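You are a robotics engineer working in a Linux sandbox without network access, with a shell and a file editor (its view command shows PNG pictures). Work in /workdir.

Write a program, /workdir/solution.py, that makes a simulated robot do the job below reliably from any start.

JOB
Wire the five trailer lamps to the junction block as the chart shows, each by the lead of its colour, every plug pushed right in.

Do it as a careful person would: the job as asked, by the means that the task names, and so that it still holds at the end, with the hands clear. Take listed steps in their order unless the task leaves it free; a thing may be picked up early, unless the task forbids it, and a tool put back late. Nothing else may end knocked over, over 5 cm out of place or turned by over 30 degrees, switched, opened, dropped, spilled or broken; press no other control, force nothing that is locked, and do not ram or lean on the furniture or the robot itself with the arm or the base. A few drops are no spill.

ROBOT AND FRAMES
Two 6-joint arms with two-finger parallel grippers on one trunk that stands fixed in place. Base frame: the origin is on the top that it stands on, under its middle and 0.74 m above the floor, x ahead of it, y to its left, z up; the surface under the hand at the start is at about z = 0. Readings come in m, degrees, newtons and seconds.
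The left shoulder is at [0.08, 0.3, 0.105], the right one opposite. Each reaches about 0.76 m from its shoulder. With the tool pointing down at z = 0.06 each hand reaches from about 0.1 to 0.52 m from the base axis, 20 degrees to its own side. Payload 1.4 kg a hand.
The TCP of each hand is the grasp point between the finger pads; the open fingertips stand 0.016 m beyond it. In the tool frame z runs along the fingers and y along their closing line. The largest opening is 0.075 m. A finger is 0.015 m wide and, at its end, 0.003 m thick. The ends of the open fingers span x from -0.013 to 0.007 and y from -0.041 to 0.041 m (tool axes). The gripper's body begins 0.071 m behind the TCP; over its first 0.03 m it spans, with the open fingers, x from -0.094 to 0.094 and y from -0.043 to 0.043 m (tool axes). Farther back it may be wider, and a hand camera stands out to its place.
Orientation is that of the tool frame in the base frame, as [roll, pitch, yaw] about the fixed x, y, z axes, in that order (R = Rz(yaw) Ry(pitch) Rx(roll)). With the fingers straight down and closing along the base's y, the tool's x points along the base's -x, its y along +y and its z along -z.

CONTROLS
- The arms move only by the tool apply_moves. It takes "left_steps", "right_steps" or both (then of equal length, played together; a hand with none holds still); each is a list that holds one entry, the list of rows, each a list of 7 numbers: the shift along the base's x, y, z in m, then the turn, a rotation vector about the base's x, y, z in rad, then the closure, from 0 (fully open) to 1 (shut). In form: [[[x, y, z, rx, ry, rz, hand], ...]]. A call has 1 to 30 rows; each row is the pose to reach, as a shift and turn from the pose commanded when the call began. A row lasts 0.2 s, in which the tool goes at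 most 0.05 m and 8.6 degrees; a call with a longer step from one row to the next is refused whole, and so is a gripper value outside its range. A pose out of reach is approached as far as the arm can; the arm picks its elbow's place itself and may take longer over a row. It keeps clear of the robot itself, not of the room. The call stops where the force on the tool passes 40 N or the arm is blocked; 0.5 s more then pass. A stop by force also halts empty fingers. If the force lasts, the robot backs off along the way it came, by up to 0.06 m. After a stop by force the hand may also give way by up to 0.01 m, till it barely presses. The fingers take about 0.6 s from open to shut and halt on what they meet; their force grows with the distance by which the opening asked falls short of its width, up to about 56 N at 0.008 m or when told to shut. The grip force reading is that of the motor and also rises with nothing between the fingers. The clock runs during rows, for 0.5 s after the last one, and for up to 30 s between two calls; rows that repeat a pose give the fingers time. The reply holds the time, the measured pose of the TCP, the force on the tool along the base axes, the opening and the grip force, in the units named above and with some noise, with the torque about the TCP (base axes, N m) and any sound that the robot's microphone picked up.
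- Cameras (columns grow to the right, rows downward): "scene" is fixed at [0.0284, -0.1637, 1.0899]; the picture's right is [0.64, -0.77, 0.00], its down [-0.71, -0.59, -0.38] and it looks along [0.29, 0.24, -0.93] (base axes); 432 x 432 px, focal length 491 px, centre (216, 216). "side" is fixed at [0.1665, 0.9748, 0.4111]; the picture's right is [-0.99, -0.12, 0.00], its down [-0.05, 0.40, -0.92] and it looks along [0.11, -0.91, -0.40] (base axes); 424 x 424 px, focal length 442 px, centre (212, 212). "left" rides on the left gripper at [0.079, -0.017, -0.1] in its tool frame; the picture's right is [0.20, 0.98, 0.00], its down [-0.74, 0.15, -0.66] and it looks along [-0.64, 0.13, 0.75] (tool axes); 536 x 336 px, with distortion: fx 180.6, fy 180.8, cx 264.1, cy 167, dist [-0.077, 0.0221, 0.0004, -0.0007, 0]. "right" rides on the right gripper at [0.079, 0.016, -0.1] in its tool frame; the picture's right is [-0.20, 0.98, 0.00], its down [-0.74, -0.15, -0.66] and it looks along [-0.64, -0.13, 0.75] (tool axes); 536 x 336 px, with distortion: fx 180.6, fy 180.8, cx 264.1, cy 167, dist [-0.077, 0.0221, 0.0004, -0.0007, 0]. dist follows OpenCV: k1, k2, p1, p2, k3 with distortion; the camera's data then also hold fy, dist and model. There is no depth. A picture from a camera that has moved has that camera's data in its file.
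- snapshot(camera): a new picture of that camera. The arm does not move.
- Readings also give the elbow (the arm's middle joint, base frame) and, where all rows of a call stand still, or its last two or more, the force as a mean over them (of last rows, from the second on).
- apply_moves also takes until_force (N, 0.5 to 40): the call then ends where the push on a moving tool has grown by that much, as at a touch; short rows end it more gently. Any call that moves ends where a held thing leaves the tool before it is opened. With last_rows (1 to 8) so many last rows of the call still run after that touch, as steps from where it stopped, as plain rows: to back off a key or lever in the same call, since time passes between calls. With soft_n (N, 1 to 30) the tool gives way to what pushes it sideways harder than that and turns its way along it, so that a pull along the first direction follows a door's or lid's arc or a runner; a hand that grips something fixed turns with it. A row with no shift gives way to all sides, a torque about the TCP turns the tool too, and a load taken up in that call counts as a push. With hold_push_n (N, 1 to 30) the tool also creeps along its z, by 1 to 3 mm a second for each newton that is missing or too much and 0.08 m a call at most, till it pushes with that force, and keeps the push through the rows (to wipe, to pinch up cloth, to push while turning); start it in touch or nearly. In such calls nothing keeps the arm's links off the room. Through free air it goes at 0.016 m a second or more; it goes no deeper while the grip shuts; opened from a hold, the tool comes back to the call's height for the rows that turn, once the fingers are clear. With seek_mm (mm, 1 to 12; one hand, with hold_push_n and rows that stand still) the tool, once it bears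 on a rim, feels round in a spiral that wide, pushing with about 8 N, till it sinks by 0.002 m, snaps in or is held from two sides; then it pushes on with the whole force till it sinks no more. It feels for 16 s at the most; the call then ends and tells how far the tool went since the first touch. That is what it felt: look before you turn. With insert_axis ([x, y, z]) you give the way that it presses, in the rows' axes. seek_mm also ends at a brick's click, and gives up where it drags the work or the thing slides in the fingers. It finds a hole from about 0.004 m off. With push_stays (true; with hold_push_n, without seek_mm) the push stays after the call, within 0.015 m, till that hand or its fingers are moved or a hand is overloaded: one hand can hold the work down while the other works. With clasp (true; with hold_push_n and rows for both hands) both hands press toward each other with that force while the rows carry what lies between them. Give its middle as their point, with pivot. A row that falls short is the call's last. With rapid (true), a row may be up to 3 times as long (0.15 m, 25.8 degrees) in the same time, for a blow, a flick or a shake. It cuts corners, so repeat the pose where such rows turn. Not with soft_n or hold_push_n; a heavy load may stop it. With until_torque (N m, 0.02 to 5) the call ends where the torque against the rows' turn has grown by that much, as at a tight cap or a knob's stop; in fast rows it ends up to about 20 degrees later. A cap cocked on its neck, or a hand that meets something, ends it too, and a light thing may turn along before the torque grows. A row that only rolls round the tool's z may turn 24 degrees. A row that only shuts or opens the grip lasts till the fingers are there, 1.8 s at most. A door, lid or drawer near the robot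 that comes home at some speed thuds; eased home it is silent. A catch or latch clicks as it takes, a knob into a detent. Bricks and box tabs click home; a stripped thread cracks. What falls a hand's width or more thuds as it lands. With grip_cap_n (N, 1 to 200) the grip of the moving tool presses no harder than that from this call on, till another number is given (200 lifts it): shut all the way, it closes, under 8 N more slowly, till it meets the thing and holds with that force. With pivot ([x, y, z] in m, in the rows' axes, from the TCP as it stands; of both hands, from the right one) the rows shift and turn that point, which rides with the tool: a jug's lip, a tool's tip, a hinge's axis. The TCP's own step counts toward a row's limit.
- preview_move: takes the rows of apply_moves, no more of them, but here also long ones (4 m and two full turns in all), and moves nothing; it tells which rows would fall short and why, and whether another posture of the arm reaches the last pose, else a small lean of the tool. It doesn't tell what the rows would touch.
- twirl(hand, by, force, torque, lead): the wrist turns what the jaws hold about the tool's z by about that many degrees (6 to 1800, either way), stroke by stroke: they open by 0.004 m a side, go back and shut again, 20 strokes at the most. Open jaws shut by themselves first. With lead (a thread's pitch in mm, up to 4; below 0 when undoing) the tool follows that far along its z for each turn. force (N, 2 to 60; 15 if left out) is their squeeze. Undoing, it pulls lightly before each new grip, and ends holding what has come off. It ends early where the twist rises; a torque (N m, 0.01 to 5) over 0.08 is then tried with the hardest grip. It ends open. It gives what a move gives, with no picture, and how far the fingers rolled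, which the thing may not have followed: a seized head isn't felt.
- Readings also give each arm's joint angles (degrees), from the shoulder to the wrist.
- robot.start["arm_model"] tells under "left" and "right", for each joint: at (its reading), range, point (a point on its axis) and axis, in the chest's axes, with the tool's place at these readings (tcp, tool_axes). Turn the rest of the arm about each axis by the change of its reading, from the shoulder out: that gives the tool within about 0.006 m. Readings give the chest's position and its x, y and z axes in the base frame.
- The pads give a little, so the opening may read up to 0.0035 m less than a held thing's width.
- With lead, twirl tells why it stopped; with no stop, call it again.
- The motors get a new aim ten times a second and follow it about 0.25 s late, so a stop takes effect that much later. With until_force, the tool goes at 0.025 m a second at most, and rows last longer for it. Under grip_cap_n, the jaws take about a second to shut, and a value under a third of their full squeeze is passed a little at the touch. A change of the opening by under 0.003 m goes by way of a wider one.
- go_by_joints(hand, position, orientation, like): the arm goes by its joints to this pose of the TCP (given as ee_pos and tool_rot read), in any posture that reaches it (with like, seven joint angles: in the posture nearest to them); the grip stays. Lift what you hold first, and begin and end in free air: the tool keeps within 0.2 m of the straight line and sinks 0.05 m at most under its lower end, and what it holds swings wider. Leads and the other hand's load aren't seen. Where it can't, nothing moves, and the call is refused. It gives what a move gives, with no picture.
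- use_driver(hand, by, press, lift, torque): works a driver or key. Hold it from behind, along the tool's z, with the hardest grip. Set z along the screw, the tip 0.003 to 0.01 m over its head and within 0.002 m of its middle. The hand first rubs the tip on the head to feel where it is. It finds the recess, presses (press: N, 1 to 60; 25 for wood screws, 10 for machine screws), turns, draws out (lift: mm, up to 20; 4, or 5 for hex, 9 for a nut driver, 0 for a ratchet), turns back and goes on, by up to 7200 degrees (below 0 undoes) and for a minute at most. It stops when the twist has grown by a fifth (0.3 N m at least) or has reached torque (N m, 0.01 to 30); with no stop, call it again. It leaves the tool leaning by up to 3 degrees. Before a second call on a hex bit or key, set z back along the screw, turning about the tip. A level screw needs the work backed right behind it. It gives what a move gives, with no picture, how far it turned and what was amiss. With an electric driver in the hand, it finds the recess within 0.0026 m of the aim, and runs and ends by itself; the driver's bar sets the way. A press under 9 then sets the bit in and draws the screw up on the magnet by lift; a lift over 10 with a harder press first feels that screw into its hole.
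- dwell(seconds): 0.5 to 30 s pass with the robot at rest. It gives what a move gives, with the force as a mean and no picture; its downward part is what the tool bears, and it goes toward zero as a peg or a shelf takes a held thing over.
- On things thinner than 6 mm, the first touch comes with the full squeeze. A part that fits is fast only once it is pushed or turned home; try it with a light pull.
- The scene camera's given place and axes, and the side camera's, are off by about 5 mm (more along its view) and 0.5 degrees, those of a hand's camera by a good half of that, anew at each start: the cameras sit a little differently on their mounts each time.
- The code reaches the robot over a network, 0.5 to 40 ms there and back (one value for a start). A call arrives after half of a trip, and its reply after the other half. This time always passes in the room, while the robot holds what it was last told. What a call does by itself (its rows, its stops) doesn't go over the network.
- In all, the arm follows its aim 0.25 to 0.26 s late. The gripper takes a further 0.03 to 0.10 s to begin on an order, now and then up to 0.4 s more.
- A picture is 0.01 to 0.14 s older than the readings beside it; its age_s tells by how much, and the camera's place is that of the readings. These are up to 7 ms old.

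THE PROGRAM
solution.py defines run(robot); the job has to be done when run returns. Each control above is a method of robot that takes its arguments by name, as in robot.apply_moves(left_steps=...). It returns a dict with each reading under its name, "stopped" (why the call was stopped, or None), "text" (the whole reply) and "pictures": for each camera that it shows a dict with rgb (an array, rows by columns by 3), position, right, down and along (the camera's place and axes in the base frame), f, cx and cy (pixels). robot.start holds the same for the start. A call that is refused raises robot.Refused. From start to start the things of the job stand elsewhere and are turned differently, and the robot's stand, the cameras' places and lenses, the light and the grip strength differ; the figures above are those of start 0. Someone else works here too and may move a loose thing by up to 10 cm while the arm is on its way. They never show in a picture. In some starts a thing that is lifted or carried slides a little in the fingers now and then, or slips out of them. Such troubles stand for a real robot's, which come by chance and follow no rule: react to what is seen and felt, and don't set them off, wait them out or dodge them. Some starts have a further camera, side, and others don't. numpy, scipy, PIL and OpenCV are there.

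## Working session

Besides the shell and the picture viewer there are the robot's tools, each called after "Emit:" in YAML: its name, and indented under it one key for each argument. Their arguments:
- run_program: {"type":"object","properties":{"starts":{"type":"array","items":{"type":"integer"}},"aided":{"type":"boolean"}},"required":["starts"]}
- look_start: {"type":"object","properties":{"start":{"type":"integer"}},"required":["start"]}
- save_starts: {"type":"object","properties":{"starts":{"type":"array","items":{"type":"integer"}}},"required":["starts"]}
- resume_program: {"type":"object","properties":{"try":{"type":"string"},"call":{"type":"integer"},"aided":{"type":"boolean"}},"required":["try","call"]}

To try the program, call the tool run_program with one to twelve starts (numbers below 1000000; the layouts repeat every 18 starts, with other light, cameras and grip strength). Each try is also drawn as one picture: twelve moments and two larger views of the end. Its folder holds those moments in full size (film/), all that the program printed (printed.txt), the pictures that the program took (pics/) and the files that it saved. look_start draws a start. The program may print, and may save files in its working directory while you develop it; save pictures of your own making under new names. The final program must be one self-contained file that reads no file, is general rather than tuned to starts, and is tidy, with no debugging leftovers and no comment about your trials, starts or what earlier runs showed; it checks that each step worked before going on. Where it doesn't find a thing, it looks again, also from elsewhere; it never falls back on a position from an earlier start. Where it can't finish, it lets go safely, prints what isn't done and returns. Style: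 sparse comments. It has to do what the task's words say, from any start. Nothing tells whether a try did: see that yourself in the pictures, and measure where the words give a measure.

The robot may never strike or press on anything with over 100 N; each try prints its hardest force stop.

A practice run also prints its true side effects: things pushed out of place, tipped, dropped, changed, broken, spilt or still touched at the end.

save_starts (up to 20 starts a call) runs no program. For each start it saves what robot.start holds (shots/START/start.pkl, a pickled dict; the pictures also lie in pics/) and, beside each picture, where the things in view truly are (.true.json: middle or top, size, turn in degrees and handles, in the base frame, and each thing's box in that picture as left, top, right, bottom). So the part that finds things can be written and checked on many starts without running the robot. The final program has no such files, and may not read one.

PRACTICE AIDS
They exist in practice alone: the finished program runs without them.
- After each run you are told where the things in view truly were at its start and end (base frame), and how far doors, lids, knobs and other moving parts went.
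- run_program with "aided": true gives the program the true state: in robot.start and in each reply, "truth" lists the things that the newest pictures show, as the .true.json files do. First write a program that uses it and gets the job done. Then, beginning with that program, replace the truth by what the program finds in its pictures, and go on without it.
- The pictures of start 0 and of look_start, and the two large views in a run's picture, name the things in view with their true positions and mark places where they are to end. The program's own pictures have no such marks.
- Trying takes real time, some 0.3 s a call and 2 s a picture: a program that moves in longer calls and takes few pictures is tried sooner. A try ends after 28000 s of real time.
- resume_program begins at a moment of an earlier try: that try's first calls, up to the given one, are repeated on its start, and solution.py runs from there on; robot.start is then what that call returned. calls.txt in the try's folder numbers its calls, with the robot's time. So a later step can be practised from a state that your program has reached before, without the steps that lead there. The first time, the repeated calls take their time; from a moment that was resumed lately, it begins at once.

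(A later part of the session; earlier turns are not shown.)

```bash
cd /workdir; cat src/f_cell.py src/g_plan.py src/h_chart.py
```

```text
def box_gap(balls, boxes):
    outside = np.maximum(boxes[:, 0] - balls[:, None, :3], balls[:, None, :3] - boxes[:, 1])
    return (np.linalg.norm(np.maximum(outside, 0), axis=2) + np.minimum(outside.max(2), 0) - balls[:, 3:]).min()


def ball_gap(a, b):
    return (np.linalg.norm(a[:, None, :3] - b[:, :3], axis=2) - a[:, 3:] - b[:, 3]).min()


class Cell:
    """What the arms must keep clear of, and the ways round it."""

    STAND = np.array([((-0.05, -0.05, -1), (0.05, 0.05, 0.09)), ((-0.02, -0.02, -1), (0.02, 0.02, 2))]
                     + [((0.025, y - 0.1, -1), (0.097, y + 0.1, 0.02)) for y in (-0.3, 0.3)]
                     + [((0.02, y - 0.042, -1), (0.105, y + 0.042, 0.14)) for y in (-0.3, 0.3)])
    # The wall on the right, with a margin, measured along the board.
    WALL = -0.665
    BOARD = ([((0, SOCKETS[name] - width / 2, -1), (depth, SOCKETS[name] + width / 2, height))
              for name, width, depth, height, _ in HOUSINGS]
             + [((0.13, -0.4, -1), (0.4, 0.3, 0.28)), ((-2, -2, -1), (2, WALL, 2))])

    def __init__(self, board, arms):
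        self.board, self.arms = board, arms

    def fixed_gap(self, balls):
        plugs = [((-0.06, SOCKETS[name] - 0.008, 0.024), (0, SOCKETS[name] + 0.008, 0.042)) for name in self.board.filled]
        local = np.c_[self.board.local(balls[:, :3]), balls[:, 3]]
        return min(box_gap(local, np.array(self.BOARD + plugs)), box_gap(balls, self.STAND))

    def balls(self, hand):
        arm = self.arms[hand]
        posture = Posture(hand, arm.p, arm.R)
        return np.r_[posture.hand_balls(arm.opening), posture.link_balls()]

    def margins(self, hand, p, R, opening=0.024):
        """Degrees that the joints have left at this pose, and the gap to the nearest thing."""
        posture = Posture(hand, p, R)
        if posture.spare < -6:
            return posture.spare, -1.0
        own, links = posture.hand_balls(opening), posture.link_balls()
        if opening == 0:
            own = np.r_[posture.hand_balls(2 * RADIUS), [(*(p + R @ (PAD + HOLD * attitude(0, LEAN)[0])), 0.012)]]
        moving = np.r_[own, links[6:]]
        other = self.balls(HANDS[1 - HANDS.index(hand)])
        return posture.spare, min(self.fixed_gap(moving), ball_gap(own, links[:9]), ball_gap(moving, other) - 0.01)

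    def possible(self, hand, p, R, opening=0.024):
        """Whether the arm reaches this pose without meeting the robot's own body or the wall."""
        posture = Posture(hand, p, R)
        own, links = posture.hand_balls(opening), posture.link_balls()
        wall = min((self.board.local(balls[:, :3])[:, 1] - balls[:, 3]).min() for balls in (own, links)) - self.WALL
        return posture.spare > 1 and min(box_gap(own, self.STAND), ball_gap(own, links[:9]), wall) > 0

    def strain(self, hand, p, R, opening=0.024):
        """How tight this pose is: 0 with room to spare, infinite if it can't be had."""
        spare, gap = self.margins(hand, p, R, opening)
        return np.inf if spare < 3 or gap < 0.001 else float(ramp(spare, 14, 3) + 1.5 * ramp(gap, 0.014, 0.001))

    def screen(self, view):
        """Marks where the arms, the post and the plugs that are home hide the table."""
        balls = [Posture(hand, arm.p, arm.R).link_balls() for hand, arm in self.arms.items()] + [[(0, 0, 0.02, 0.065)]]
        balls += [[(*self.board.world([-back, SOCKETS[name], SOCKET_Z]), 0.012) for back in (0.005, 0.018, 0.031)]
                  for name in self.board.filled]
        for ball in np.concatenate(balls):
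            view.hide_ball(ball[:3], ball[3])
        return view

    def on_bench(self, spot, colour):
        x, y, _ = self.board.local(spot)
        return x < (-0.014 if colour == "white" else 0.03) and -0.66 < y < 0.64 and spot[0] > 0.05

    def above(self, hand, p, R, height, opening=0.024, least=0.001):
        """The highest pose straight over this one, up to that height, that the arm can have."""
        while p[2] < height - 0.005:
            higher = p + min(0.015, height - p[2]) * Z
            spare, gap = self.margins(hand, higher, R, opening)
            if spare < 2 or gap < least:
                break
            p = higher
        return p, R

    def route(self, arm, goal, opening, step):
        """Poses that lead up, across and down to the goal, or None."""
        hand, base = arm.name, shoulder_of(arm.name) * [1, 1, 0]
        ends = [self.margins(hand, *pose, opening) for pose in (arm.aim, goal)]
        if not self.possible(hand, *goal, max(opening, 2 * RADIUS)):
            return None
        least = min(0.004, *(gap - 0.002 for _, gap in ends))
        tightest = min(0.5, ends[0][0] - 0.5)
        up, over = (self.above(hand, *pose, 0.115 if pose[0][2] < 0.095 else 0, opening, least) for pose in (arm.aim, goal))
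        twists = [Posture(hand, *pose).joints[5] for pose in (up, over)]

        def easy(share, twist):
            out = ((1 - share) * up[0] + share * over[0] - base) * [1, 1, 0]
            yaw = heading(out) - twist * np.degrees(np.interp(share, (0, 1), twists))
            return base + unit(out) * np.clip(np.linalg.norm(out), 0.26, 0.4) + 0.13 * Z, attitude(yaw, 20)

        def clear(p, R):
            spare, gap = self.margins(hand, p, R, opening)
            floor = min(0.095, *(end[2] + 0.3 * apart(p, end) for end in (up[0], over[0]))) - 0.012
            return spare > tightest and gap > least and p[2] > floor

        def overreach(poses):
            if arm.tether is None:
                return 0
            anchor, slack = arm.tether
            return max(apart(p, anchor) for p, _ in poses) - max(slack, apart(up[0], anchor), apart(over[0], anchor))

        ways = []
        for twist, shares in ((1, ()), (0.8, (0.5,)), (0.8, (0.15, 0.85)), (0, (0.5,)), (0, (0, 1)), (0, (0, 0.5, 1))):
            across = swing(hand, [up, *(easy(share, twist) for share in shares), over], step)
            if all(clear(*pose) for pose in across):
                ways.append(across)
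                if overreach(across) < 0.01:
                    break
        if not ways:
            return None
        return straight([arm.aim, up], step) + min(ways, key=overreach) + straight([over, goal], 0.03)


class Grasp:
    """A way to take a lead, so far behind its plug's front, and where to bring it."""

    def __init__(self, hand, plug, behind, point, axis, flip=0, lean=LEAN, roll=0):
        self.hand, self.plug, self.behind, self.axis = hand, plug, behind, axis
        self.flip, self.lean, self.roll = flip, lean, roll
        self.on_plug = behind < BARREL
        self.radius = RADIUS if self.on_plug else LEAD_RADIUS
        self.point = point * [1, 1, 0] + self.radius * Z
        self.cost, self.socket, self.entry, self.rest, self.taken = 0.0, None, 0, None, None

    def pose(self, point=None, axis=None, opening=0.02):
        """The tool's pose with its pads at this point of the lead and its tips on the table."""
        point, axis = (self.point, self.axis) if point is None else (point, axis)
        R = attitude(heading(axis) + self.flip, self.lean, self.roll)
        return point - (R @ PAD) * [1, 1, 0] + (tip_depth(R, opening) - self.radius) * Z, R

    def fits(self, width):
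        """Whether fingers shut to this width hold the one thing that they should."""
        return 0.0108 < width < 0.0136 if self.on_plug else 0.001 < width < 0.006

    def adapt(self, cell, point, axis, lean):
        """Leans the hand as asked if it can, and rolls it as need be to reach the lead where it has turned out to lie."""
        rolls = sorted(self.roll + np.arange(-12, 13, 4), key=lambda roll: abs(roll - self.roll))
        for self.lean, self.roll in itertools.product((lean, self.lean), rolls):
            p, R = self.pose(point, axis)
            if abs(self.roll) < 23 and all(cell.possible(self.hand, p + up * Z, R) for up in (-0.004, 0.036)):
                return True
        return False


class Planner:
    """Chooses which plug to take next, with which hand, and where to lay it if it must be taken anew."""

    def __init__(self, cell):
        self.cell, self.board = cell, cell.board
        self.entries = {(hand, name): self.entry(hand, name) for hand in HANDS for name in SOCKETS}
        self.setbacks, self.crowded, self.misses = [], [], []

    def note(self, grasp, point=None, weight=1):
        self.setbacks.append((grasp.plug.colour, grasp.hand, grasp.point if point is None else point, weight))

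    def failures(self, colour, hand, point):
        return sum(weight if h == hand else 0.4 for c, h, p, weight in self.setbacks if c == colour and apart(p, point) < 0.02)

    def hemmed_in(self, plug):
        return any(colour == plug.colour and apart(point, plug.at(HOLD)) < 0.02 for colour, point in self.crowded)

    def tether(self, grasp):
        """Where the lead's other plug is home, and how far from there the gripped point may go; or None."""
        sockets = self.board.seated(grasp.plug.colour)
        return (sockets[0], LEAD_LENGTH - grasp.behind - 0.055) if sockets else None

    def entry(self, hand, name):
        """Cost and roll of the easiest way for that hand to push a plug into that socket."""
        options = []
        for roll in (0, 10, -10, 20, -20, 28, -28):
            R = attitude(self.board.yaw, LEAN, roll)
            p = self.board.socket(name) - HOLD * self.board.R[:, 0] - R @ PAD
            posture = Posture(hand, p, R)
            pressed = Posture(hand, *posture.strained(24 * self.board.R[:, 0], self.board.socket(name)))
            spare = min(posture.spare, pressed.spare, Posture(hand, p + [-0.04, 0, 0.06], R).spare)
            options.append((np.inf if spare < 5 else abs(roll) / 30 + ramp(spare, 20, 5), roll))
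        return min(options)

    def hover(self, grasp):
        """Where the hand first looks at the lead: well over it, and drawn back from the board."""
        p, R = grasp.pose()
        back = p - 0.012 * ramp(self.board.local(p)[0], -0.07, -0.04) * self.board.R[:, 0]
        return max((self.cell.above(grasp.hand, q, R, p[2] + 0.08, 0.03) for q in (back, p)), key=lambda pose: round(pose[0][2], 3))

    def rate(self, grasp, point=None, axis=None):
        p, R = grasp.pose(point, axis)
        if Posture(grasp.hand, p + 0.062 * Z, R).spare < 2.5 or not self.cell.possible(grasp.hand, p + 0.05 * Z, R, 0.03):
            return np.inf
        return self.cell.strain(grasp.hand, p, R) + abs(grasp.roll) / 30

    def direct(self, plug, name):
        """The best grasp from which this plug can go straight into that socket, or None."""
        best = None
        for hand in HANDS:
            extra, entry = self.entries[hand, name]
            extra += 0.8 * self.misses.count((hand, name))
            for roll in (0, 9, -9, 17, -17):
                if extra + abs(roll) / 30 >= (best.cost if best else np.inf):
                    break
                grasp = Grasp(hand, plug, HOLD, plug.at(HOLD), plug.axis, roll=roll)
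                grasp.cost = extra + self.rate(grasp) + 2 * self.failures(plug.colour, hand, grasp.point)
                if grasp.cost < (best.cost if best else np.inf):
                    grasp.socket, grasp.entry, best = name, entry, grasp
        return best

    def handles(self, plug, line, bench):
        """Grasps by which this plug, or the lead behind it, can be moved; the best first."""
        spots = []
        if plug.view:
            free = room(plug.view, plug.colour, plug.at(HOLD), plug.axis, RADIUS)
            spots.append((HOLD, plug.at(HOLD), plug.axis, ramp(free, 0.012, 0.008).sum() * 0.6 + 1.5 * self.hemmed_in(plug)))
        free, shows = bench.clearance(plug.colour, line), bench.shows(plug.colour, line)
        spots += [(BOOT + 0.005 * k, line[k], unit(line[k - 4] - line[k + 4]), 1 + 1.5 * ramp(free[k], 0.02, 0.004))
                  for k in range(5, min(len(line) - 4, 72), 4) if shows[k - 2:k + 3].min() > 0.4]
        grasps = []
        for (behind, point, axis, cost), hand, flip in itertools.product(spots, HANDS, (0, 180)):
            # Near a plug that is home its lead hangs in the air, and a pull on it draws the plug out.
            for name, colour in self.board.filled.items():
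                if behind > HOLD and apart(point, self.board.socket(name)) < 0.12:
                    cost += np.inf if colour == plug.colour else 0.7
            options = [Grasp(hand, plug, behind, point, axis, flip, lean, roll)
                       for lean, roll in ((5, 0), (20, 0), (10, 14), (10, -14))]
            for grasp in options:
                grasp.cost = (cost + 6 * behind + self.rate(grasp) + grasp.lean / 100
                              + 2.5 * self.failures(plug.colour, hand, point))
            grasps.append(min(options, key=lambda g: g.cost))
        return sorted((g for g in grasps if g.cost < np.inf), key=lambda g: g.cost)

    def resting_place(self, grasp, source, name, bench):
        """Where to bring the gripped point, so that the plug is then easy to take for that socket."""
        plug = grasp.plug
        spots = grid([0.16, -0.5, grasp.radius], 0.02 * Y, 0.02 * X, 52, 14).reshape(-1, 3)
        if grasp.on_plug:
            yaws = np.repeat(np.arange(-100, 101, 20), len(spots))
            ends = spots = np.tile(spots, (11, 1))
            axes = np.c_[np.cos(np.radians(yaws)), np.sin(np.radians(yaws)), 0 * yaws]
            cost = 0.7 * (1 - np.sum(axes * unit(spots - source), 1)) + np.abs(yaws) / 300
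        else:
            axes = unit((plug.middle - spots) * [1, 1, 0])
            ends = spots + axes * (grasp.behind - HOLD)
            cost = np.where(apart(spots, plug.middle) > grasp.behind + 0.035, 0.0, np.inf)
        free = bench.clearance(plug.colour, np.stack([ends - 0.01 * axes, ends, ends + 0.02 * axes], 1)).min(1)
        cost += 3 * apart(spots, grasp.point) + 2.5 * ramp(free, 0.035, 0.008) + ramp(free, 0.07, 0.03) / 3
        cost += 2 * ramp(self.board.local(ends)[:, 0], -0.1, -0.05) + 2 * apart(ends, self.board.socket(name))
        cost[(self.board.local(spots)[:, 0] > -0.05) | (apart(ends, plug.at(HOLD)) < 0.03)] = np.inf
        tether = self.tether(grasp)
        if tether:
            cost[apart(spots, tether[0]) > tether[1]] = np.inf
        found, good = [], 0
        for k in np.argsort(cost)[:500]:
            if cost[k] == np.inf or good > 4:
                break
            strain = self.rate(grasp, spots[k], axes[k])
            if strain > 0.9:
                continue
            ways = (about(Z, a) @ axes[k] for a in (0, 15, -15))
            onward = [self.direct(Plug(plug.colour, ends[k] + HOLD * way, way), name) for way in ways]
            if all(onward):
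                good += 1
                found.append((cost[k] + strain + np.mean([g.cost for g in onward]), k))
            elif apart(ends[k], [0.28, 0, 0]) < apart(plug.middle, [0.28, 0, 0]) - 0.05:
                found.append((cost[k] + strain + 4, k))
        if not found:
            return None
        total, k = min(found)
        return spots[k], axes[k], total

    def relay(self, plug, name, bench):
        """The best way to lay this plug somewhere else, or None."""
        line = bench.trace(plug.colour, plug.at(BOOT))
        source = line[min(len(line) - 1, 50)] if len(line) > 12 else plug.at(0.2)
        best = None
        for n, grasp in enumerate(self.handles(plug, line, bench)[:14]):
            if best and (grasp.cost + 1 > best.cost or n > 5):
                break
            found = self.resting_place(grasp, source, name, bench)
            if found:
                grasp.rest, grasp.cost = found[:2], grasp.cost + found[2]
                best = grasp if best is None or grasp.cost < best.cost else best
        return best

    def choose(self, plugs, open_sockets, views):
        """The next grasp, or None. Plugs near the board go first, before leads are laid over them."""
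        options = []
        for plug in plugs:
            names = sorted(open_sockets[plug.colour], key=lambda name: -SOCKETS[name])
            mates = [p for p in plugs if p.colour == plug.colour and p is not plug]
            leftmost = plug.middle[1] > mates[0].middle[1] if mates else plug.axis[1] > 0
            name = names[0 if leftmost else -1]
            order = -8 * self.board.local(plug.middle)[0] + 2 * ramp(plug.score, 0.6, 0.3)
            for other in plugs:
                x, y, _ = self.board.local(other.middle)
                order += (other is not plug) * ramp(x, -0.15, -0.1) * ramp(abs(y - SOCKETS[name]), 0.1, 0.05)
            grasp = plug.view and self.direct(plug, name)
            if grasp and grasp.cost < 3.5 and not self.hemmed_in(plug):
                tight = room(plug.view, plug.colour, plug.at(HOLD), plug.axis, RADIUS).min()
                options.append((order + 0.5 * grasp.cost + 1.5 * ramp(tight, 0.016, 0.009), plug, name, grasp))
            options.append((order + 2 + 0.5 * sum(c == plug.colour for c, *_ in self.setbacks), plug, name, None))
        dbg("options", " ".join("%s>%s%s:%.1f" % (p.colour[:2], n, "" if g else "(relay)", c) for c, p, n, g in sorted(options, key=lambda o: o[0])[:6]))
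        bench = None
        for _, plug, name, grasp in sorted(options, key=lambda option: option[0]):
            if not grasp:
                bench = bench or Bench(views, self.board)
                grasp = self.relay(plug, name, bench)
            if grasp:
                return grasp
        return None


def lettering(text, size):
    """That text as a blurred patch of ink that fills the given width and height."""
    image = np.zeros((60, 400), np.uint8)
    cv2.putText(image, text, (10, 45), cv2.FONT_HERSHEY_SIMPLEX, 1.2, 255, 4)
    left, top, width, height = cv2.boundingRect(image)
    patch = cv2.resize(image[top:top + height, left:left + width].astype(np.float32), size, interpolation=cv2.INTER_AREA)
    return cv2.GaussianBlur(np.pad(patch, 3), (0, 0), 1.0)


def read_chart(view, board):
    """How clearly this picture shows the chart that leans behind the block, and the sockets that it gives each colour."""
    pixel, up = 0.0013, about(Y, 29) @ Z
    uv = view.project(board.world(grid([0.12, 0.35, 0] + 0.3 * up, -pixel * Y, -pixel * up, 680, 230)))
    seen = view.visible(uv)
    grey = view.sample(view.grey, uv, cv2.INTER_CUBIC)
    ink = np.where(seen, np.clip(1 - grey / (ndimage.maximum_filter(cv2.blur(grey, (5, 5)), 31) + 1e-3), 0, 1), 0).astype(np.float32)
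    shown = {colour: view.sample(view.mask(colour), uv) * seen for colour in COLOURS + ("red", "orange") if colour != "white"}

    def stacked(image, size, pitch):
        mean = cv2.blur(image.astype(np.float32), size)
        return np.array([np.roll(mean, -round(n * pitch), 0) for n in range(5)])

    def column(pitch):
        boxes = stacked(ink * (1 - np.max(list(shown.values()), 0)), (21, 19), pitch) - np.roll(stacked(ink, (21, 3), pitch), round(pitch / 2), 1)
        bars = np.roll(stacked(np.max([shown[colour] for colour in COLOURS if colour in shown], 0), (100, 13), pitch), -round(2.9 * pitch), 2)
        score = (boxes.min(0) + bars.mean(0))[15:round(215 - 4 * pitch), 15:360]
        return score.max(), pitch, np.array(np.unravel_index(np.argmax(score), score.shape)) + 15

    score, pitch, (top, left) = max((column(pitch) for pitch in np.arange(27, 32.5, 0.75)), key=lambda found: found[0])
    first = round(left + 5.1 * pitch)
    lenses = stacked(shown["red"] + shown["orange"], (15, 19), pitch).mean(0)[top - 9:top + 10, first:first + 30]
    drop, right = np.array(np.unravel_index(np.argmax(lenses), lenses.shape)) + [-9, first]
    rows = np.round(top + pitch * np.arange(5)).astype(int)
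    bars = np.array([[shown[colour][row + drop // 2 - 5:row + drop // 2 + 6, left + 25:right - 20].mean() if colour in shown else 0.2
                      for colour in COLOURS] for row in rows])
    lamps, fits = [name for name, *_ in HOUSINGS if not name.isdigit()], np.zeros((5, 5))
    for (n, row), (k, (name, *_, lens)) in itertools.product(enumerate(rows + drop), enumerate(h for h in HOUSINGS if h[0] in lamps)):
        strip = ink[max(row - 14, 0):row + 16, right + 9:right + 128]
        sizes = itertools.product(range(52, 66, 3) if name == "plate" else range(88, 104, 2), (12, 14))
        fits[n, k] = max(cv2.matchTemplate(strip, lettering(name.upper(), size), cv2.TM_CCOEFF_NORMED).max() for size in sizes)
        fits[n, k] += 0.5 * (shown[lens][row - 5:row + 6, right - 4:right + 5].mean() if lens else 0.3)
    colours, named = (linear_sum_assignment(table, maximize=True)[1] for table in (bars, fits))
    clear = min(score, *(2 * bars[range(5), colours]), *(fits[range(5), named] - 0.4))
    dbg("chart", score, pitch, top, left, drop, right - left, bars[range(5), colours] * 10, fits[range(5), named] * 10)
    keep("chart", fits=fits, bars=bars)
    return clear, {COLOURS[colour]: [str(n + 1), lamps[lamp]] for n, (colour, lamp) in enumerate(zip(colours, named))}
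```

```bash
cd /workdir; cat src/j_watch.py; cat devwrap.py; cat sm.sh
```

```text
PARK = {hand: (np.array([0.2, 0.4 * SIDE[hand], 0.15]), attitude(0, 3)) for hand in HANDS}
# Where along the board each hand stops to look at the sockets.
STOPS = {"left": (0.0, 0.14, 0.28), "right": (-0.08, -0.24, -0.39)}


class Site:
    """Both arms and what they have found out: the board, the chart and the loose plugs."""

    def __init__(self, robot):
        self.robot = robot
        self.arms = {hand: Arm(robot, hand) for hand in HANDS}
        self.board = self.cell = None
        self.scene_fix = np.zeros(3), np.eye(3)
        self.wiring, self.plugs, self.views, self.phantoms = {}, [], [], []

    def open_sockets(self):
        return {colour: [name for name in names if name not in self.board.filled] for colour, names in self.wiring.items()}

    def travel(self, arm, goal, opening=None, step=0.045):
        poses = self.cell.route(arm, goal, arm.opening if opening is None else opening, step)
        dbg("travel", arm.name, "NO ROUTE" if poses is None else len(poses))
        return poses is not None and arm.play(poses + poses[-1:], opening)

    def rise(self, arm, back):
        """Goes up from the work: drawing back if the arm can, else straight up or outward."""
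        top = arm.p[2] + 0.045

        def stations(way):
            return (arm.p + way + 0.008 * Z, arm.R), ((arm.p + 1.5 * way) * [1, 1, 0] + top * Z, arm.R)

        ways = [back, 0 * back]
        if self.board.local(arm.p)[0] < -0.07:
            ways.append(0.012 * unit((arm.p - shoulder_of(arm.name)) * [1, 1, 0]))
        ways.sort(key=lambda way: not all(self.cell.possible(arm.name, *station) for station in stations(way)))
        return any(arm.go(*stations(way), step=0.016, settle=1) for way in ways)

    def withdraw(self, arm):
        """Brings the arm to its parking place, by a detour if there is no clear way."""
        goal = PARK[arm.name]
        for _ in range(3):
            if np.linalg.norm(arm.p - goal[0]) < 0.02 or self.travel(arm, goal, 0.03):
                return
            dbg("DETOUR")
            self.rise(arm, -0.012 * self.board.R[:, 0])
            if arm.p[2] > 0.11:
                out = (arm.p - shoulder_of(arm.name)) * [1, 1, 0]
                wide = arm.p + unit(out) * max(0.24 - np.linalg.norm(out), 0), arm.R
                if self.travel(arm, goal, 0.03) or arm.go(wide, step=0.025) and arm.play(swing(arm.name, [arm.aim, goal], 0.025), 0.03):
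                    return

    def park(self, arm):
        """If a lead holds the parked hand back, it has caught on a finger: the hand returns to shed it."""
        came_from = arm.p, arm.R
        for shake in (25, -25, None):
            self.withdraw(arm)
            if shake is None or np.linalg.norm(arm.aim[0] - arm.p) < 0.012 or np.linalg.norm(arm.force) < 5:
                break
            dbg("HOOKED", (arm.aim[0] - arm.p) * 1e3, arm.force)
            if self.travel(arm, came_from, 0.06, 0.025):
                turned = arm.p + 0.03 * Z, about(Z, shake) @ arm.R
                if self.cell.strain(arm.name, *turned, 0.06) < np.inf:
                    arm.go(turned, came_from, step=0.02)
        arm.aim = arm.p, arm.R

    def fixed_views(self):
        views = []
        for name in self.robot.start["pictures"]:
            if name not in HANDS:
                view = View(self.robot.snapshot(camera=name)["pictures"][name])
                if name == "scene":
                    view.p, view.R = self.scene_fix[0] + self.scene_fix[1] @ view.p, self.scene_fix[1] @ view.R
                views.append(view)
        return views

    def sight(self, arm, close=False):
        """A picture with its camera set right against the board, and the features that did it."""
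        view = arm.look()
        shift, tilt = arm.fix(arm.p)
        view.p, view.R = arm.p + shift + tilt @ (view.p - arm.p), tilt @ view.R
        features = self.board.locate(view, arm.p + shift, close)
        if features:
            p, R = arm.pose_in(view)
            arm.fixes.append((arm.p, p - arm.p, R @ arm.R.T))
        dbg("sight", close, [k if isinstance(k, str) else "_" + k[0] for k in features], arm.fix(arm.p)[0] * 1e3, np.degrees(turn_of(arm.fix(arm.p)[1])))
        return view, features

    def tour(self):
        """Pictures of the sockets from all along the board, each with its features."""
        sights = []
        for hand, arm in self.arms.items():
            for y in STOPS[hand]:
                for back, height in ((0.07, 0.1), (0.055, 0.115), (0.09, 0.09)):
                    pose = arm.as_read(self.board.world([-back, y, height]), attitude(self.board.yaw, LEAN))
                    if self.travel(arm, pose, 0.05):
                        view, features = self.sight(arm)
                        rings = [name for name in features if name in SOCKETS]
                        if len(rings) >= 3:
                            self.board.learn_labels(view, rings)
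                        if len(features) >= 2:
                            sights.append((view, features))
                            break
            self.park(arm)
        return sights

    def recentre(self):
        """Moves the board, and the camera that found it, to where the arms reckon it to be."""
        read, shifts, _ = (np.array(column) for column in zip(*(fix for arm in self.arms.values() for fix in arm.fixes)))
        a, b = (points - points.mean(0) for points in (read + shifts, read))
        twist = np.degrees(np.arctan2(np.cross(a, b)[:, 2].sum(), (a * b)[:, :2].sum() + 0.05))
        R = about(Z, twist)
        shift = (read.mean(0) - R @ (read + shifts).mean(0)) * [1, 1, 0]
        dbg("recentre", (shift + R @ self.board.origin - self.board.origin) * 1e3, twist)
        self.board.origin, self.board.yaw = shift + R @ self.board.origin, self.board.yaw + twist
        self.scene_fix = shift, R
        for arm in self.arms.values():
            arm.fixes = [(p, shift + R @ (p + off) - p, R @ tilt) for p, off, tilt in arm.fixes]

    def survey(self):
        """Finds the board and reads the chart. Tells whether both were made out."""
        views = [View(picture) for picture in self.robot.start["pictures"].values()]
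        for hand, arm in self.arms.items():
            arm.play(swing(hand, [arm.aim, PARK[hand]], 0.045) + [PARK[hand]], 0.075)
            views.append(arm.look())
            arm.calibrate([View(self.robot.start["pictures"][hand]), views[-1]])
        fixed = self.fixed_views()
        self.board = Board.from_lenses(fixed[:1]) or Board.from_lenses(fixed + views)
        if self.board is None:
            return False
        dbg("board", self.board.origin * 1e3, self.board.yaw)
        self.cell = Cell(self.board, self.arms)
        sights = self.tour()
        if not sights:
            return False
        best = 0.1
        for view in fixed[:1] + [view for view, _ in sights] + views:
            clear, wiring = read_chart(view, self.board)
            if clear > best:
                best, self.wiring = clear, wiring
            if best > 0.33:
                break
        dbg("wiring", best, self.wiring == WIRING)
        self.recentre()
        return bool(self.wiring)

    def glance(self, arms):
        views = self.fixed_views()
        for arm in arms:
            views.append(arm.look())
            self.board.locate(views[-1], arm.p)
        return [self.cell.screen(view) for view in views]

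    def overview(self):
        self.views = self.glance(self.arms.values())
        self.gather(self.views)

    def scan(self):
        """Swings each arm over its part of the table, to look there and to clear the fixed cameras' view."""
        views = []
        for hand, arm in self.arms.items():
            for bearing, reach in ((50, 0.2), (-15, 0.2), (-55, 0.19), (-65, 0.3)):
                yaw = bearing * SIDE[hand]
                if self.travel(arm, (shoulder_of(hand) * [1, 1, 0] + reach * toward(yaw) + 0.14 * Z, attitude(yaw, -5)), 0.05):
                    views += self.glance([arm])
            self.park(arm)
        self.views += views
        self.gather(views)

    def gather(self, views):
        """Keeps the likeliest loose plugs of each colour; near pictures count for more, old finds for less."""
        def doubt(plug):
            refuted = sum(colour == plug.colour and apart(point, plug.at(HOLD)) < 0.02 for colour, point in self.phantoms)
            return 100 * np.linalg.norm(plug.middle - plug.view.p) / plug.view.K[0, 0] - plug.score + 0.3 * refuted

        wanted = {colour: len(names) for colour, names in self.open_sockets().items() if names}
        fresh = [plug for view in views for colour in wanted for plug in find_plugs(view, colour, self.cell.on_bench)]
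        plugs = []
        for colour, count in wanted.items():
            found = sorted((plug for plug in fresh + self.plugs if plug.colour == colour), key=doubt)
            best = [p for n, p in enumerate(found) if all(apart(p.middle, q.middle) > 0.04 for q in found[:n])]
            least = min(0.3 + 0.08 * sum(other == colour for other, _ in self.phantoms), 0.62)
            plugs += [p for p in best if p.score > least and doubt(p) < 0.15][:count]
        dbg("plugs", " ".join("%s(%.0f,%.0f|%.0f|%.2f)" % (p.colour[:2], *(p.at(0.0155)[:2] * 1e3), heading(p.axis), p.score) for p in plugs))
        keep("plugs", plugs=[(p.colour, p.front, p.axis, p.score) for p in plugs], origin=self.board.origin, yaw=self.board.yaw, filled=dict(self.board.filled))
        for plug in plugs:
            plug.score *= 0.8
        self.plugs = plugs

    def stand_ins(self):
        """For each lead whose plug doesn't show, the end of what does."""
        bench, ends = Bench(self.views, self.board), []
        for colour, names in self.open_sockets().items():
            known = [plug.at(BOOT) for plug in self.plugs if plug.colour == colour]
            if len(known) < len(names):
                known += [self.board.world([-0.07, SOCKETS[name], 0]) for name in self.wiring[colour] if name not in names]
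                ends.append(bench.loose_end(colour, known[0] if known else None))
        return [end for end in ends if end]

    def gap(self, views, name, colour):
        """How far that plug stands out of the socket: infinite if it isn't there, None if these pictures don't tell."""
        barrel = self.board.world(grid([-0.008, SOCKETS[name] - 0.003, SOCKET_Z + 0.002], -0.004 * X, 0.003 * Y, 5, 3)).reshape(-1, 3)
        gaps = []
        for view in sorted(views, key=lambda view: np.linalg.norm(view.p - barrel[0])):
            uv = view.project(barrel)
            if view.visible(uv).mean() > 0.7 and np.linalg.norm(view.p - barrel[0]) < 0.27:
                plug = in_socket(view, self.board, name, colour)
                fill = view.sample(view.mask(colour), uv)[view.visible(uv)].mean()
                dbg("gap", name, colour, "dist", np.linalg.norm(view.p - barrel[0]), "fill", float(fill), "score", plug.score, self.board.local(plug.front)[0] * -1e3, "true", truth(colour, plug.middle))
                if fill < 0.12:
                    gaps.append(np.inf)
                elif plug.score > 0.5:
                    gaps.append(-self.board.local(plug.front)[0])
        return min(gaps[:2]) if gaps else None


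import pickle as _pk, time as _tm, traceback as _tb
_LOG = []
_T0 = _tm.time()
def dbg(*a):
    s = ' '.join(np.array2string(x, precision=1, suppress_small=True) if isinstance(x, np.ndarray) else ('%.3f' % x if isinstance(x, float) else str(x)) for x in a)
    with open('dbg.txt', 'a') as f: f.write('[%d] %s\n' % (_Proxy.n, ' '.join(s.split(' ')).replace('   ', ' ').replace('  ', ' ')))
def keep(tag, **k):
    _LOG.append(('keep', _Proxy.n, tag, k))
def truth(colour, near):
    T = [t for t in (_Proxy.me.truth or []) if t['name'] == colour + ' plug']
    if not T: return None
    t = min(T, key=lambda t: np.linalg.norm(np.array(t['centre']) - near))
    return '(%.0f %.0f %.0f) tilt %s' % (*(np.array(t['centre']) * 1e3), t['tilt'])
class _Proxy:
    n = 0
    def __init__(s, robot):
        _Proxy.me = s; s._r = robot; s.start = robot.start; s.Refused = robot.Refused; s.truth = robot.start.get('truth'); _LOG.append(('start', 0, {}, s._strip(robot.start)))
    def _strip(s, r):
        r = dict(r)
        if 'pictures' in r: r['pictures'] = {c: {k: v for k, v in p.items() if k != 'rgb'} for c, p in r['pictures'].items()}
        return r
    def __getattr__(s, name):
        f = getattr(s._r, name)
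        def call(**k):
            r = f(**k); _Proxy.n += 1
            _LOG.append((name, _Proxy.n, k, s._strip(r)))
            if 'truth' in r: s.truth = r['truth']
            if name == 'apply_moves':
                h = 'left' if 'left_steps' in k else 'right'; rows = k[h + '_steps'][0]
                extra = [l for l in r['text'].split('\n') if ':' not in l[:22] or l.startswith('sound')]
                dbg('   mv', h[0], len(rows), np.array(rows[-1][:3]) * 1e3, np.degrees(rows[-1][3:6]), {a: b for a, b in k.items() if 'steps' not in a} or '', '-> t%.1f' % r['time'], np.array(r[h + '_ee_pos']) * 1e3, 'F', np.array(r[h + '_ft_force']), 'w%.1f' % (r[h + '_width'] * 1e3), (r['stopped'] or '')[:75], r.get('heard', '') or '')
            return r
        return call
_run = run
def run(robot):
    try:
        _run(_Proxy(robot))
    except Exception:
        dbg(_tb.format_exc()); print(_tb.format_exc()[-600:])
    finally:
        dbg('real', _tm.time() - _T0)
        _pk.dump(_LOG, open('log.pkl', 'wb'))
for d in runs/$1*; do echo "$(basename $d) $(tail -1 $d/dbg.txt | cut -d']' -f1)]" $(for w in GRASP HOME MISS SHORT "NOT IN" LOST CROWDED UNREACH BAD SLIPPED DROPPED SCAN "NO ROUTE" DETOUR HOOKED REFUSED passed blocked " pop" "pressed False"; do n=$(grep -c "$w" $d/dbg.txt); [ $n -gt 0 ] && echo -n "${w// /}:$n "; done); done
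```

```bash
cd /workdir; cat src/k_job.py
```

```text
WIRING = {"yellow": ["1", "left tail"], "white": ["2", "plate"], "brown": ["3", "left side"], "green": ["4", "right tail"], "blue": ["5", "right side"]}
# Offsets (left, up) tried in turn until the pin finds its socket; a pin that comes a little high slides in best.
SEARCH = ((0, 0.001), (0, 0.003), (0, -0.001))
LADDER = (0.5, 0.64, 0.77, 0.89, 1.0)


def level_lean(held):
    """The lean of the fingers at which this held plug lies level."""
    return LEAN - held.moved(0, attitude(0, LEAN)).pitch


def stands_out(held):
    """Whether enough of this held plug is free of the fingers for it to go right in."""
    return (held.at(HOLD) - PAD) @ held.axis > -0.007


class Job(Site):
    """Takes the plugs one by one and pushes them home."""

    def __init__(self, robot):
        super().__init__(robot)
        self.planner, self.idle = None, 0

    def refind(self, view, grasp, point, axis, plug):
        """The gripping point and direction as this close view shows them, and the plug; or None."""
        colour = grasp.plug.colour
        if not grasp.on_plug:
            point, axis, shown = on_lead(view, colour, point, axis, 0.025)
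            dbg("on lead", point * 1e3, heading(axis), float(shown))
            return (point, axis, None) if shown > 0.4 else None
        fit = plug and follow(view, plug, 0.008)
        if not fit or fit.score < 0.6:
            guess = seek(view, Plug(colour, point + HOLD * axis, axis), 0.03 if plug else 0.075, self.board.seated(colour))
            if guess and guess.axis @ axis > 0.6:
                free = on_table(view, guess, 0.01, pitch=0, slack=12)
                tipped = grasp.socket and abs(free.pitch) > 6 and free.score > 0.6
                fit = on_table(view, guess, 0.01, pitch=plug.pitch if plug else free.pitch if tipped else 0)
            elif not fit or fit.score < 0.45:
                self.plugs = [other for other in self.plugs if other is not grasp.plug] + ([guess] if guess else [])
                self.phantoms += [] if guess else [(colour, grasp.point)]
                return None
        keep("plug", front=fit.front, axis=fit.axis, colour=colour)
        dbg("refind", fit.at(0.0155) * 1e3, heading(fit.axis), "pitch", fit.pitch, fit.score, "true", truth(colour, fit.middle))
        return fit.at(HOLD), unit(fit.axis * [1, 1, 0]), fit

    def approach(self, arm, grasp):
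        """Brings the open fingers over the lead, looking twice on the way. Gives the pose that grips it, and the plug."""
        if not self.travel(arm, self.planner.hover(grasp), 0.03):
            self.planner.note(grasp, weight=3)
            return None
        point, axis, plug = grasp.point, grasp.axis, None
        for height in (0.034, 0.018):
            view = arm.look()
            found = self.refind(view, grasp, point, axis, plug)
            if found is None:
                dbg("LOST")
                return None
            point, axis, plug = found
            free = room(view, grasp.plug.colour, point, axis, grasp.radius)
            dbg("room", free * 1e3)
            if plug and (free.min() if grasp.socket else free.max() + self.planner.hemmed_in(plug)) < RADIUS + 0.0035:
                dbg("CROWDED")
                self.planner.crowded += [(plug.colour, grasp.point), (plug.colour, point)]
                return None
            pads = np.clip(free - 0.005, grasp.radius + 0.0015, grasp.radius + (0.005 if grasp.roll else 0.008))
            middle = point + (pads[1] - pads[0]) / 2 * np.cross(Z, axis)
            moved = apart(point, grasp.point) > 0.025 or axis @ grasp.axis < 0.9
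            able = grasp.adapt(self.cell, middle, axis, np.clip(LEAN + plug.pitch, 20, 43) if grasp.socket else grasp.lean)
            p, R = grasp.pose(middle, axis, pads.sum())
            if (not able or moved and self.cell.margins(arm.name, p, R)[1] < -0.002
                    or not arm.go((p + height * Z, R), step=0.03, opening=pads.sum(), settle=1)):
                dbg("UNREACHABLE", able)
                self.planner.note(grasp, point, 3)
                return None
        return p, R, plug

    def straddle(self, arm, grasp, p, R, plug):
        """Lowers the fingers on both sides of the plug, by eye where it shows well, else by touch. Gives the plug."""
        # In the hand's shadow the white plug's outline is too faint to tell its distance by.
        faint = plug.colour == "white"
        by_eye = faint == bool(int(self.planner.failures(plug.colour, arm.name, grasp.point)) % 2)
        for stage in range(4):
            view, height = arm.look(), 0.002 if stage else 0.004
            guess = plug
            if stage and faint and not by_eye:
                ray, level = plug.middle - view.p, arm.p[2] - tip_depth(arm.R, arm.width) + RADIUS + 0.015 * abs(plug.axis[2])
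                guess, height = plug.moved(ray * (level - plug.middle[2]) / ray[2], np.eye(3)), 0.0004
            fit = follow(view, guess, height)
            keep("plug", front=fit.front, axis=fit.axis, colour=fit.colour)
            found = fit if fit.score > 0.45 else guess
            p, plug = p + found.at(HOLD) - plug.at(HOLD), found
            axis = unit(plug.axis * [1, 1, 0])
            along, up = (p - arm.p) @ axis, p[2] + 0.001 - arm.p[2]
            dbg("down", stage, by_eye, "along", along * 1e3, "up", up * 1e3, "pitch", fit.pitch, fit.score, "true", truth(fit.colour, fit.middle))
            if stage and by_eye and arm.force[2] > 6:
                arm.ease()
                by_eye = False
            up *= by_eye
            if stage == 3 or stage and abs(along) < 0.0025 and abs(up) < 0.0015:
                break
            goal = arm.p + np.clip(along, -0.012, 0.012) * axis + np.clip(up, -0.006, 0.006) * Z if stage else p + 0.002 * Z
            by_eye = bool(by_eye and (stage or fit.score > 0.55))
            if by_eye:
                arm.go((goal, R), step=0.007, settle=1)
            else:
                arm.touch_down(goal, R, 0.003 if stage else 0.006)
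        return plug

    def pick(self, arm, grasp):
        """Takes hold of the lead and lifts it. Gives the plug in the tool's frame, or None."""
        found = self.approach(arm, grasp)
        if found is None:
            return None
        p, R, plug = found
        if grasp.socket:
            plug = self.straddle(arm, grasp, p, R, plug)
        else:
            arm.touch_down(p, R, 0.004 if plug else 0.012)
        sink = (arm.opening / 2 - grasp.radius) * abs(np.sin(np.radians(grasp.roll)))
        arm.play([(arm.aim[0] - (sink + 0.001) * Z, arm.aim[1])] * 3, 0.0)
        self.plugs = [other for other in self.plugs if other.colour != grasp.plug.colour]
        if not grasp.fits(arm.width):
            dbg("BAD WIDTH", arm.width * 1e3)
            return self.let_go(arm)
        held, arm.tether = grasp.plug, self.planner.tether(grasp)
        if plug:
            held, level = plug.moved(-arm.R.T @ arm.p, arm.R.T), arm.R.T @ np.cross(Z, plug.axis)
            held = Plug(plug.colour, held.front - level * held.front[1] / level[1], held.axis - level * held.axis[1] / level[1])
        self.rise(arm, -0.012 * grasp.axis)
        if not grasp.fits(arm.width):
            dbg("SLIPPED", arm.width * 1e3)
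            return self.let_go(arm)
        grasp.taken = held
        return held

    def let_go(self, arm):
        arm.grip(max(arm.width + 0.011, 0.018))
        arm.tether = None
        self.rise(arm, -0.007 * toward(angles(arm.R)[0]))

    def lay_down(self, arm, grasp):
        """Brings the lead to its resting place, or back to where it lay, and sets it down."""
        for point, axis in ([grasp.rest] if grasp.rest else []) + [(grasp.point, grasp.axis)]:
            p, R = grasp.pose(point, axis, arm.width)
            trail = 0.0 if grasp.on_plug or self.cell.strain(arm.name, p + 0.045 * axis + 0.025 * Z, R) == np.inf else 0.045
            if arm.width > 0.001 and self.travel(arm, (p + trail * axis + 0.028 * Z, R), step=0.03):
                arm.touch_down(p, R, 0.012)
                break
        self.let_go(arm)

    def guide(self, arm, name, held, R, ahead, left=0.0, up=0.0):
        """Where the pin's tip belongs when it is so far into that socket.

        Outside the socket it keeps to the camera's line of sight, along which its place is least sure.
        """
        ray, axis = R @ ((held.at(-PIN) - arm.eye[0]) * [1, 0, 1]), self.board.R[:, 0]
        return self.board.world([0, SOCKETS[name] + left, SOCKET_Z + up]) + ahead * (ray / (ray @ axis) if ahead < 0 else axis)

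    def before(self, arm, name, held, roll, *place):
        """The pose, as read, that brings the pin's tip to this place, with the plug as level as the arm can hold it."""
        for lean in np.linspace(np.clip(level_lean(held), 26, 49), LEAN, 5):
            R = attitude(self.board.yaw, lean, roll)
            if Posture(arm.name, self.board.socket(name) - R @ held.at(-PIN), R).spare > 5:
                break
        return arm.as_read(self.guide(arm, name, held, R, *place) - R @ held.at(-PIN), R)

    def check_hold(self, arm, grasp, held, close=True):
        """Sights the board and the held plug. Gives the plug, where its tip is and whether the board showed."""
        view, features = self.sight(arm, close)
        held = as_held(view, *arm.pose_in(view), held, grasp.taken)
        tip = held.moved(*arm.pose_in(view)).at(-PIN)
        keep("held", front=held.front, axis=held.axis, colour=held.colour, p=view.p, R=view.R, tool=arm.pose_in(view))
        dbg("hold", attitude(0, LEAN) @ (held.at(HOLD) - PAD) * 1e3, "lean", level_lean(held), held.score, "tip", (self.board.local(tip) - [0, min(SOCKETS.values(), key=lambda y: abs(y - self.board.local(tip)[1])), SOCKET_Z]) * 1e3, "true", truth(held.colour, arm.p))
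        return held, tip, bool(features)

    def line_up(self, arm, grasp, held, offset):
        """Steers the pin to just short of its socket. Gives the plug as now held, and where its tip is."""
        for _ in range(2):
            lean = np.clip(level_lean(held), 26, 49)
            arm.go(self.before(arm, grasp.socket, held, grasp.entry, -0.017, *offset), step=0.012, settle=1)
            held, tip, _ = self.check_hold(arm, grasp, held)
            if abs(np.clip(level_lean(held), 26, 49) - lean) < 4:
                break
        for ahead in (-0.009, -0.0075, -0.006):
            arm.shift(self.guide(arm, grasp.socket, held, arm.R, ahead, *offset) - tip, step=0.008, settle=1)
            held, tip, _ = self.check_hold(arm, grasp, held)
            miss = tip - self.guide(arm, grasp.socket, held, arm.R, self.board.local(tip)[0], *offset)
            dbg("aim", miss * 1e3)
            if np.linalg.norm(miss) < 0.0015 or not grasp.fits(arm.width):
                break
        return held, tip

    def insert(self, arm, grasp, held):
        """Carries the held plug to its socket and pushes it home. Tells whether it snapped, and how it is held."""
        name, axis = grasp.socket, self.board.R[:, 0]
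        aside = 0.0 if name.isdigit() else 0.036 * np.sign(0.3 * SIDE[arm.name] - self.board.socket(name)[1])
        dbg("held", attitude(0, LEAN) @ (held.at(HOLD) - PAD) * 1e3, "lean", level_lean(held))
        for place in ((-0.032, aside, 0.002), (-0.02, 0.6 * aside, 0.008), (-0.02, 0.024, 0.028), (-0.02, -0.024, 0.028)):
            if grasp.fits(arm.width) and self.travel(arm, self.before(arm, name, held, grasp.entry, *place), step=0.03):
                held, _, sighted = self.check_hold(arm, grasp, held, False)
                if sighted:
                    break
        else:
            return False, held
        for left, up in SEARCH:
            if grasp.fits(arm.width):
                held, tip = self.line_up(arm, grasp, held, (left, up))
            if not grasp.fits(arm.width) or not stands_out(held):
                dbg("SHORT")
                break
            arm.heard, start, first = "", arm.p, self.board.local(tip)[0]
            arm.slide([self.guide(arm, name, held, arm.R, ahead, left, up * ramp(ahead, 0.008, 0.003)) - tip
                       for ahead in np.arange(first + 0.004, 0.02, 0.004)], axis)
            depth = first + (arm.p - start) @ axis
            dbg("contact", depth * 1e3, arm.heard)
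            if depth > -0.006:
                arm.push(axis, arm.p + arm.R @ held.front, LADDER)
            if "snap" in arm.heard:
                return True, held
            dbg("MISS", left, up, "true", truth(held.colour, arm.p))
            arm.shift(-0.012 * axis, step=0.005)
        return False, held

    def press_home(self, arm, name):
        """Takes a plug that is in its socket by the barrel again, and pushes it. Tells whether that was done."""
        colour, roll, along = self.board.filled[name], self.planner.entries[arm.name, name][1], attitude(0, LEAN)[0]
        held, axis = Plug(colour, PAD + (HOLD + 0.002) * along, along), self.board.R[:, 0]
        if not any(self.travel(arm, self.before(arm, name, held, roll, 0.0, left, 0.045), 0.026) and self.sight(arm)[1]
                   for left in (0.0, 0.025, -0.025)):
            return False
        arm.go(self.before(arm, name, held, roll, 0.004, 0.0, 0.022), step=0.012, settle=1)
        gap = self.gap([self.sight(arm, close=True)[0]], name, colour)
        dbg("PRESS", name, gap)
        if gap is not None and gap > 0.012:
            del self.board.filled[name]
            return False
        gap = 0.002 if gap is None else gap
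        arm.go(self.before(arm, name, held, roll, PIN - max(gap, 0)), step=0.008, settle=1)
        arm.heard = ""
        arm.grip(0.0)
        gripped = 0.0108 < arm.width < 0.014
        if gripped:
            arm.push(axis, arm.p + arm.R @ held.front, LADDER[2:] if gap > 0.002 else [0.85])
        elif arm.width < 0.006:
            del self.board.filled[name]
        self.let_go(arm)
        dbg("pressed", gripped, "true", truth(colour, arm.p))
        return gripped

    def press_all(self):
        """Pushes every plug once more, since pulls on the leads draw them out a little. Gives those in doubt."""
        left = list(SOCKETS)
        for choice in (min, min, max):
            for hand, arm in self.arms.items():
                for name in left[::-SIDE[hand]]:
                    costs = {other: self.planner.entries[other, name][0] for other in HANDS}
                    if name in self.board.filled and costs[hand] < np.inf and hand == choice(costs, key=costs.get):
                        if self.press_home(arm, name):
                            left.remove(name)
                self.park(arm)
            if len(self.board.filled) < len(SOCKETS):
                break
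        return left

    def carry_out(self, grasp):
        arm, colour, name = self.arms[grasp.hand], grasp.plug.colour, grasp.socket
        dbg("GRASP", colour, grasp.hand, "behind", grasp.behind, grasp.point * 1e3, heading(grasp.axis), "flip", grasp.flip, "lean", grasp.lean, "roll", grasp.roll, "->", grasp.socket or (grasp.rest[0] * 1e3, heading(grasp.rest[1])), "entry", grasp.entry, "cost", float(grasp.cost))
        held = self.pick(arm, grasp)
        self.idle += 1
        if held and not name:
            self.lay_down(arm, grasp)
        elif held:
            snapped, held = self.insert(arm, grasp, held)
            if not snapped and grasp.fits(arm.width):
                dbg("NOT IN")
                self.planner.misses.append((arm.name, name))
                grasp.lean = np.clip(level_lean(held), 20, 45)
                found = self.planner.resting_place(grasp, grasp.plug.at(0.2), name, Bench(self.views, self.board))
                grasp.rest = found and found[:2]
                self.lay_down(arm, grasp)
            else:
                self.let_go(arm)
                view, features = self.sight(arm, close=True)
                keep("seat", colour=colour, p=view.p, R=view.R, name=name)
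                gap = self.gap([view] if features else [], name, colour)
                dbg("HOME" if snapped else "DROPPED", name, colour, gap, "true", truth(colour, arm.p))
                if gap != np.inf and (snapped or gap is not None):
                    self.board.filled[name], self.phantoms, self.idle = colour, [], 0
        if self.idle:
            self.planner.note(grasp)
        self.park(arm)

    def review(self):
        """Looks at every socket, notes which hold their plugs and pushes home what stands far out."""
        for arm in self.arms.values():
            arm.popped = False
        views = [view for view, _ in self.tour()]
        for colour, names in self.wiring.items():
            for name in names:
                gap = self.gap(views, name, colour)
                dbg("REVIEW", name, gap)
                if gap == np.inf:
                    self.board.filled.pop(name, None)
                elif gap is not None:
                    self.board.filled[name] = colour
                    if gap > 0.0045:
                        arm = self.arms[min(HANDS, key=lambda hand: self.planner.entries[hand, name])]
                        self.press_home(arm, name)
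                        self.park(arm)

    def next_grasp(self):
        self.overview()
        grasp = self.planner.choose(self.plugs, self.open_sockets(), self.views)
        if grasp is None or self.idle % 5 == 4:
            dbg("SCAN")
            self.scan()
            grasp = self.planner.choose(self.plugs + self.stand_ins(), self.open_sockets(), self.views)
        return grasp

    def disturbed(self):
        """Whether a plug was heard to come out since the sockets were last looked at."""
        return any(arm.popped for arm in self.arms.values())

    def work(self):
        """Does the job. Gives what is left undone."""
        if not self.survey():
            return "the board or the chart could not be made out, so nothing is wired"
        self.planner, stuck = Planner(self.cell), 0
        for _ in range(70):
            if self.disturbed():
                self.review()
            if len(self.board.filled) == len(SOCKETS):
                doubtful = self.press_all()
                if len(self.board.filled) == len(SOCKETS) and not self.disturbed():
                    return doubtful and "could not press on the plugs in " + ", ".join(doubtful)
                continue
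            grasp = self.next_grasp()
            if grasp:
                self.carry_out(grasp)
            elif stuck < 4:
                stuck += 1
                self.review()
            else:
                break
        missing = [f"{colour} to {name}" for colour, names in self.open_sockets().items() for name in names]
        return ", ".join(missing) or "a plug may not be right in"


def run(robot):
    job = Job(robot)
    left = job.work()
    keep("board", origin=job.board.origin, yaw=job.board.yaw, labels=job.board.labels)
    print(f"Not done: {left}." if left else "All ten plugs are in.")
```

```bash
cd /workdir; cat t47.py; cat t46.py; ls runs | tail -30; du -sh runs; df -h . | tail -1
```

```text
import re,glob,sys,numpy as np
rows=[]
for d in sorted(glob.glob(f'runs/{sys.argv[1]}_start*')):
    F=[];P=[]
    for l in open(d+'/dbg.txt'):
        if 'GRASP' in l and '-> (' not in l: m=re.search(r'GRASP (\w+) (\w+).*-> (.*) entry (\S+)',l); g=m.groups()
        if '] hold' in l: h=[float(x) for x in re.findall(r'-?\d+\.\d*',l.split('hold')[1])]
        if '] contact' in l: c=float(l.split()[2]); F=[];P=[]
        if ' mv ' in l: f=[float(x) for x in re.findall(r'-?\d+\.\d*',l.split(' F ')[1])][:3]
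        if '] push' in l: F.append((float(l.split()[2]),f[0],f[1],f[2],float(re.findall(r'-?\d+\.\d*',l.split('moved')[1])[0])))
        if ('] HOME' in l or '] MISS' in l) and F:
            rows.append((g[2],g[1][0],g[3],d.split('start')[1],l.split(']')[0][1:],g[0][:2],'ok  ' if 'HOME' in l else 'MISS',h[0],h[3],c,len(F),F[-1])); F=[]
for r in sorted(rows,key=lambda r:r[7]): print('%-10s %s e%3s s%s:%-4s %s %s hold %4.1f lean %2.0f contact %4.1f n%d'%r[:11],'cmd %.0f F(%.0f %.0f %.0f) moved %.1f'%r[11])
from dv import *
L=pickle.load(open('v/looks008.pkl','rb')); ok=0; two=[]
for e in L:
    t=e['t']; real=t is not None and apart(np.array(t['centre']),e['pt'])<0.035 and t['centre'][2]<0.02
    v=hview(*e['a']); ax=toward(e['h']); ex=Plug(e['c'],e['pt']+HOLD*ax,ax)
    g=seek(v,ex,0.075,[]); good=g is not None and g.axis@ax>0.6
    if good!=real: print(e['run'],e['n'],e['c'],'real',real,g and (round(g.score,2),round(wrap(heading(g.axis)-e['h'])),(g.middle-ex.middle)*1e3))
    ok+=good
    if good and e['b']:
        f=follow(hview(*e['b']),on_table(v,g,0.01,pitch=0),0.008); two.append(f.score)
        if f.score<0.6: print('  second',e['run'],e['n'],e['c'],f.score)
print(ok,len(L),np.percentile(two,[1,5,25,50]))
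007_start13
007_start16
007_start4
007_start6
007_start8
007_start9
008_start0
008_start1
008_start10
008_start11
008_start14
008_start15
008_start17
008_start2
008_start3
008_start5
008_start7
008_start8
009_start19
009_start21
009_start22
009_start24
009_start25
009_start26
009_start27
009_start28
009_start30
009_start31
009_start33
009_start34
2.2G	runs
/dev/vda        252G  4.0G   78G   5% /
```

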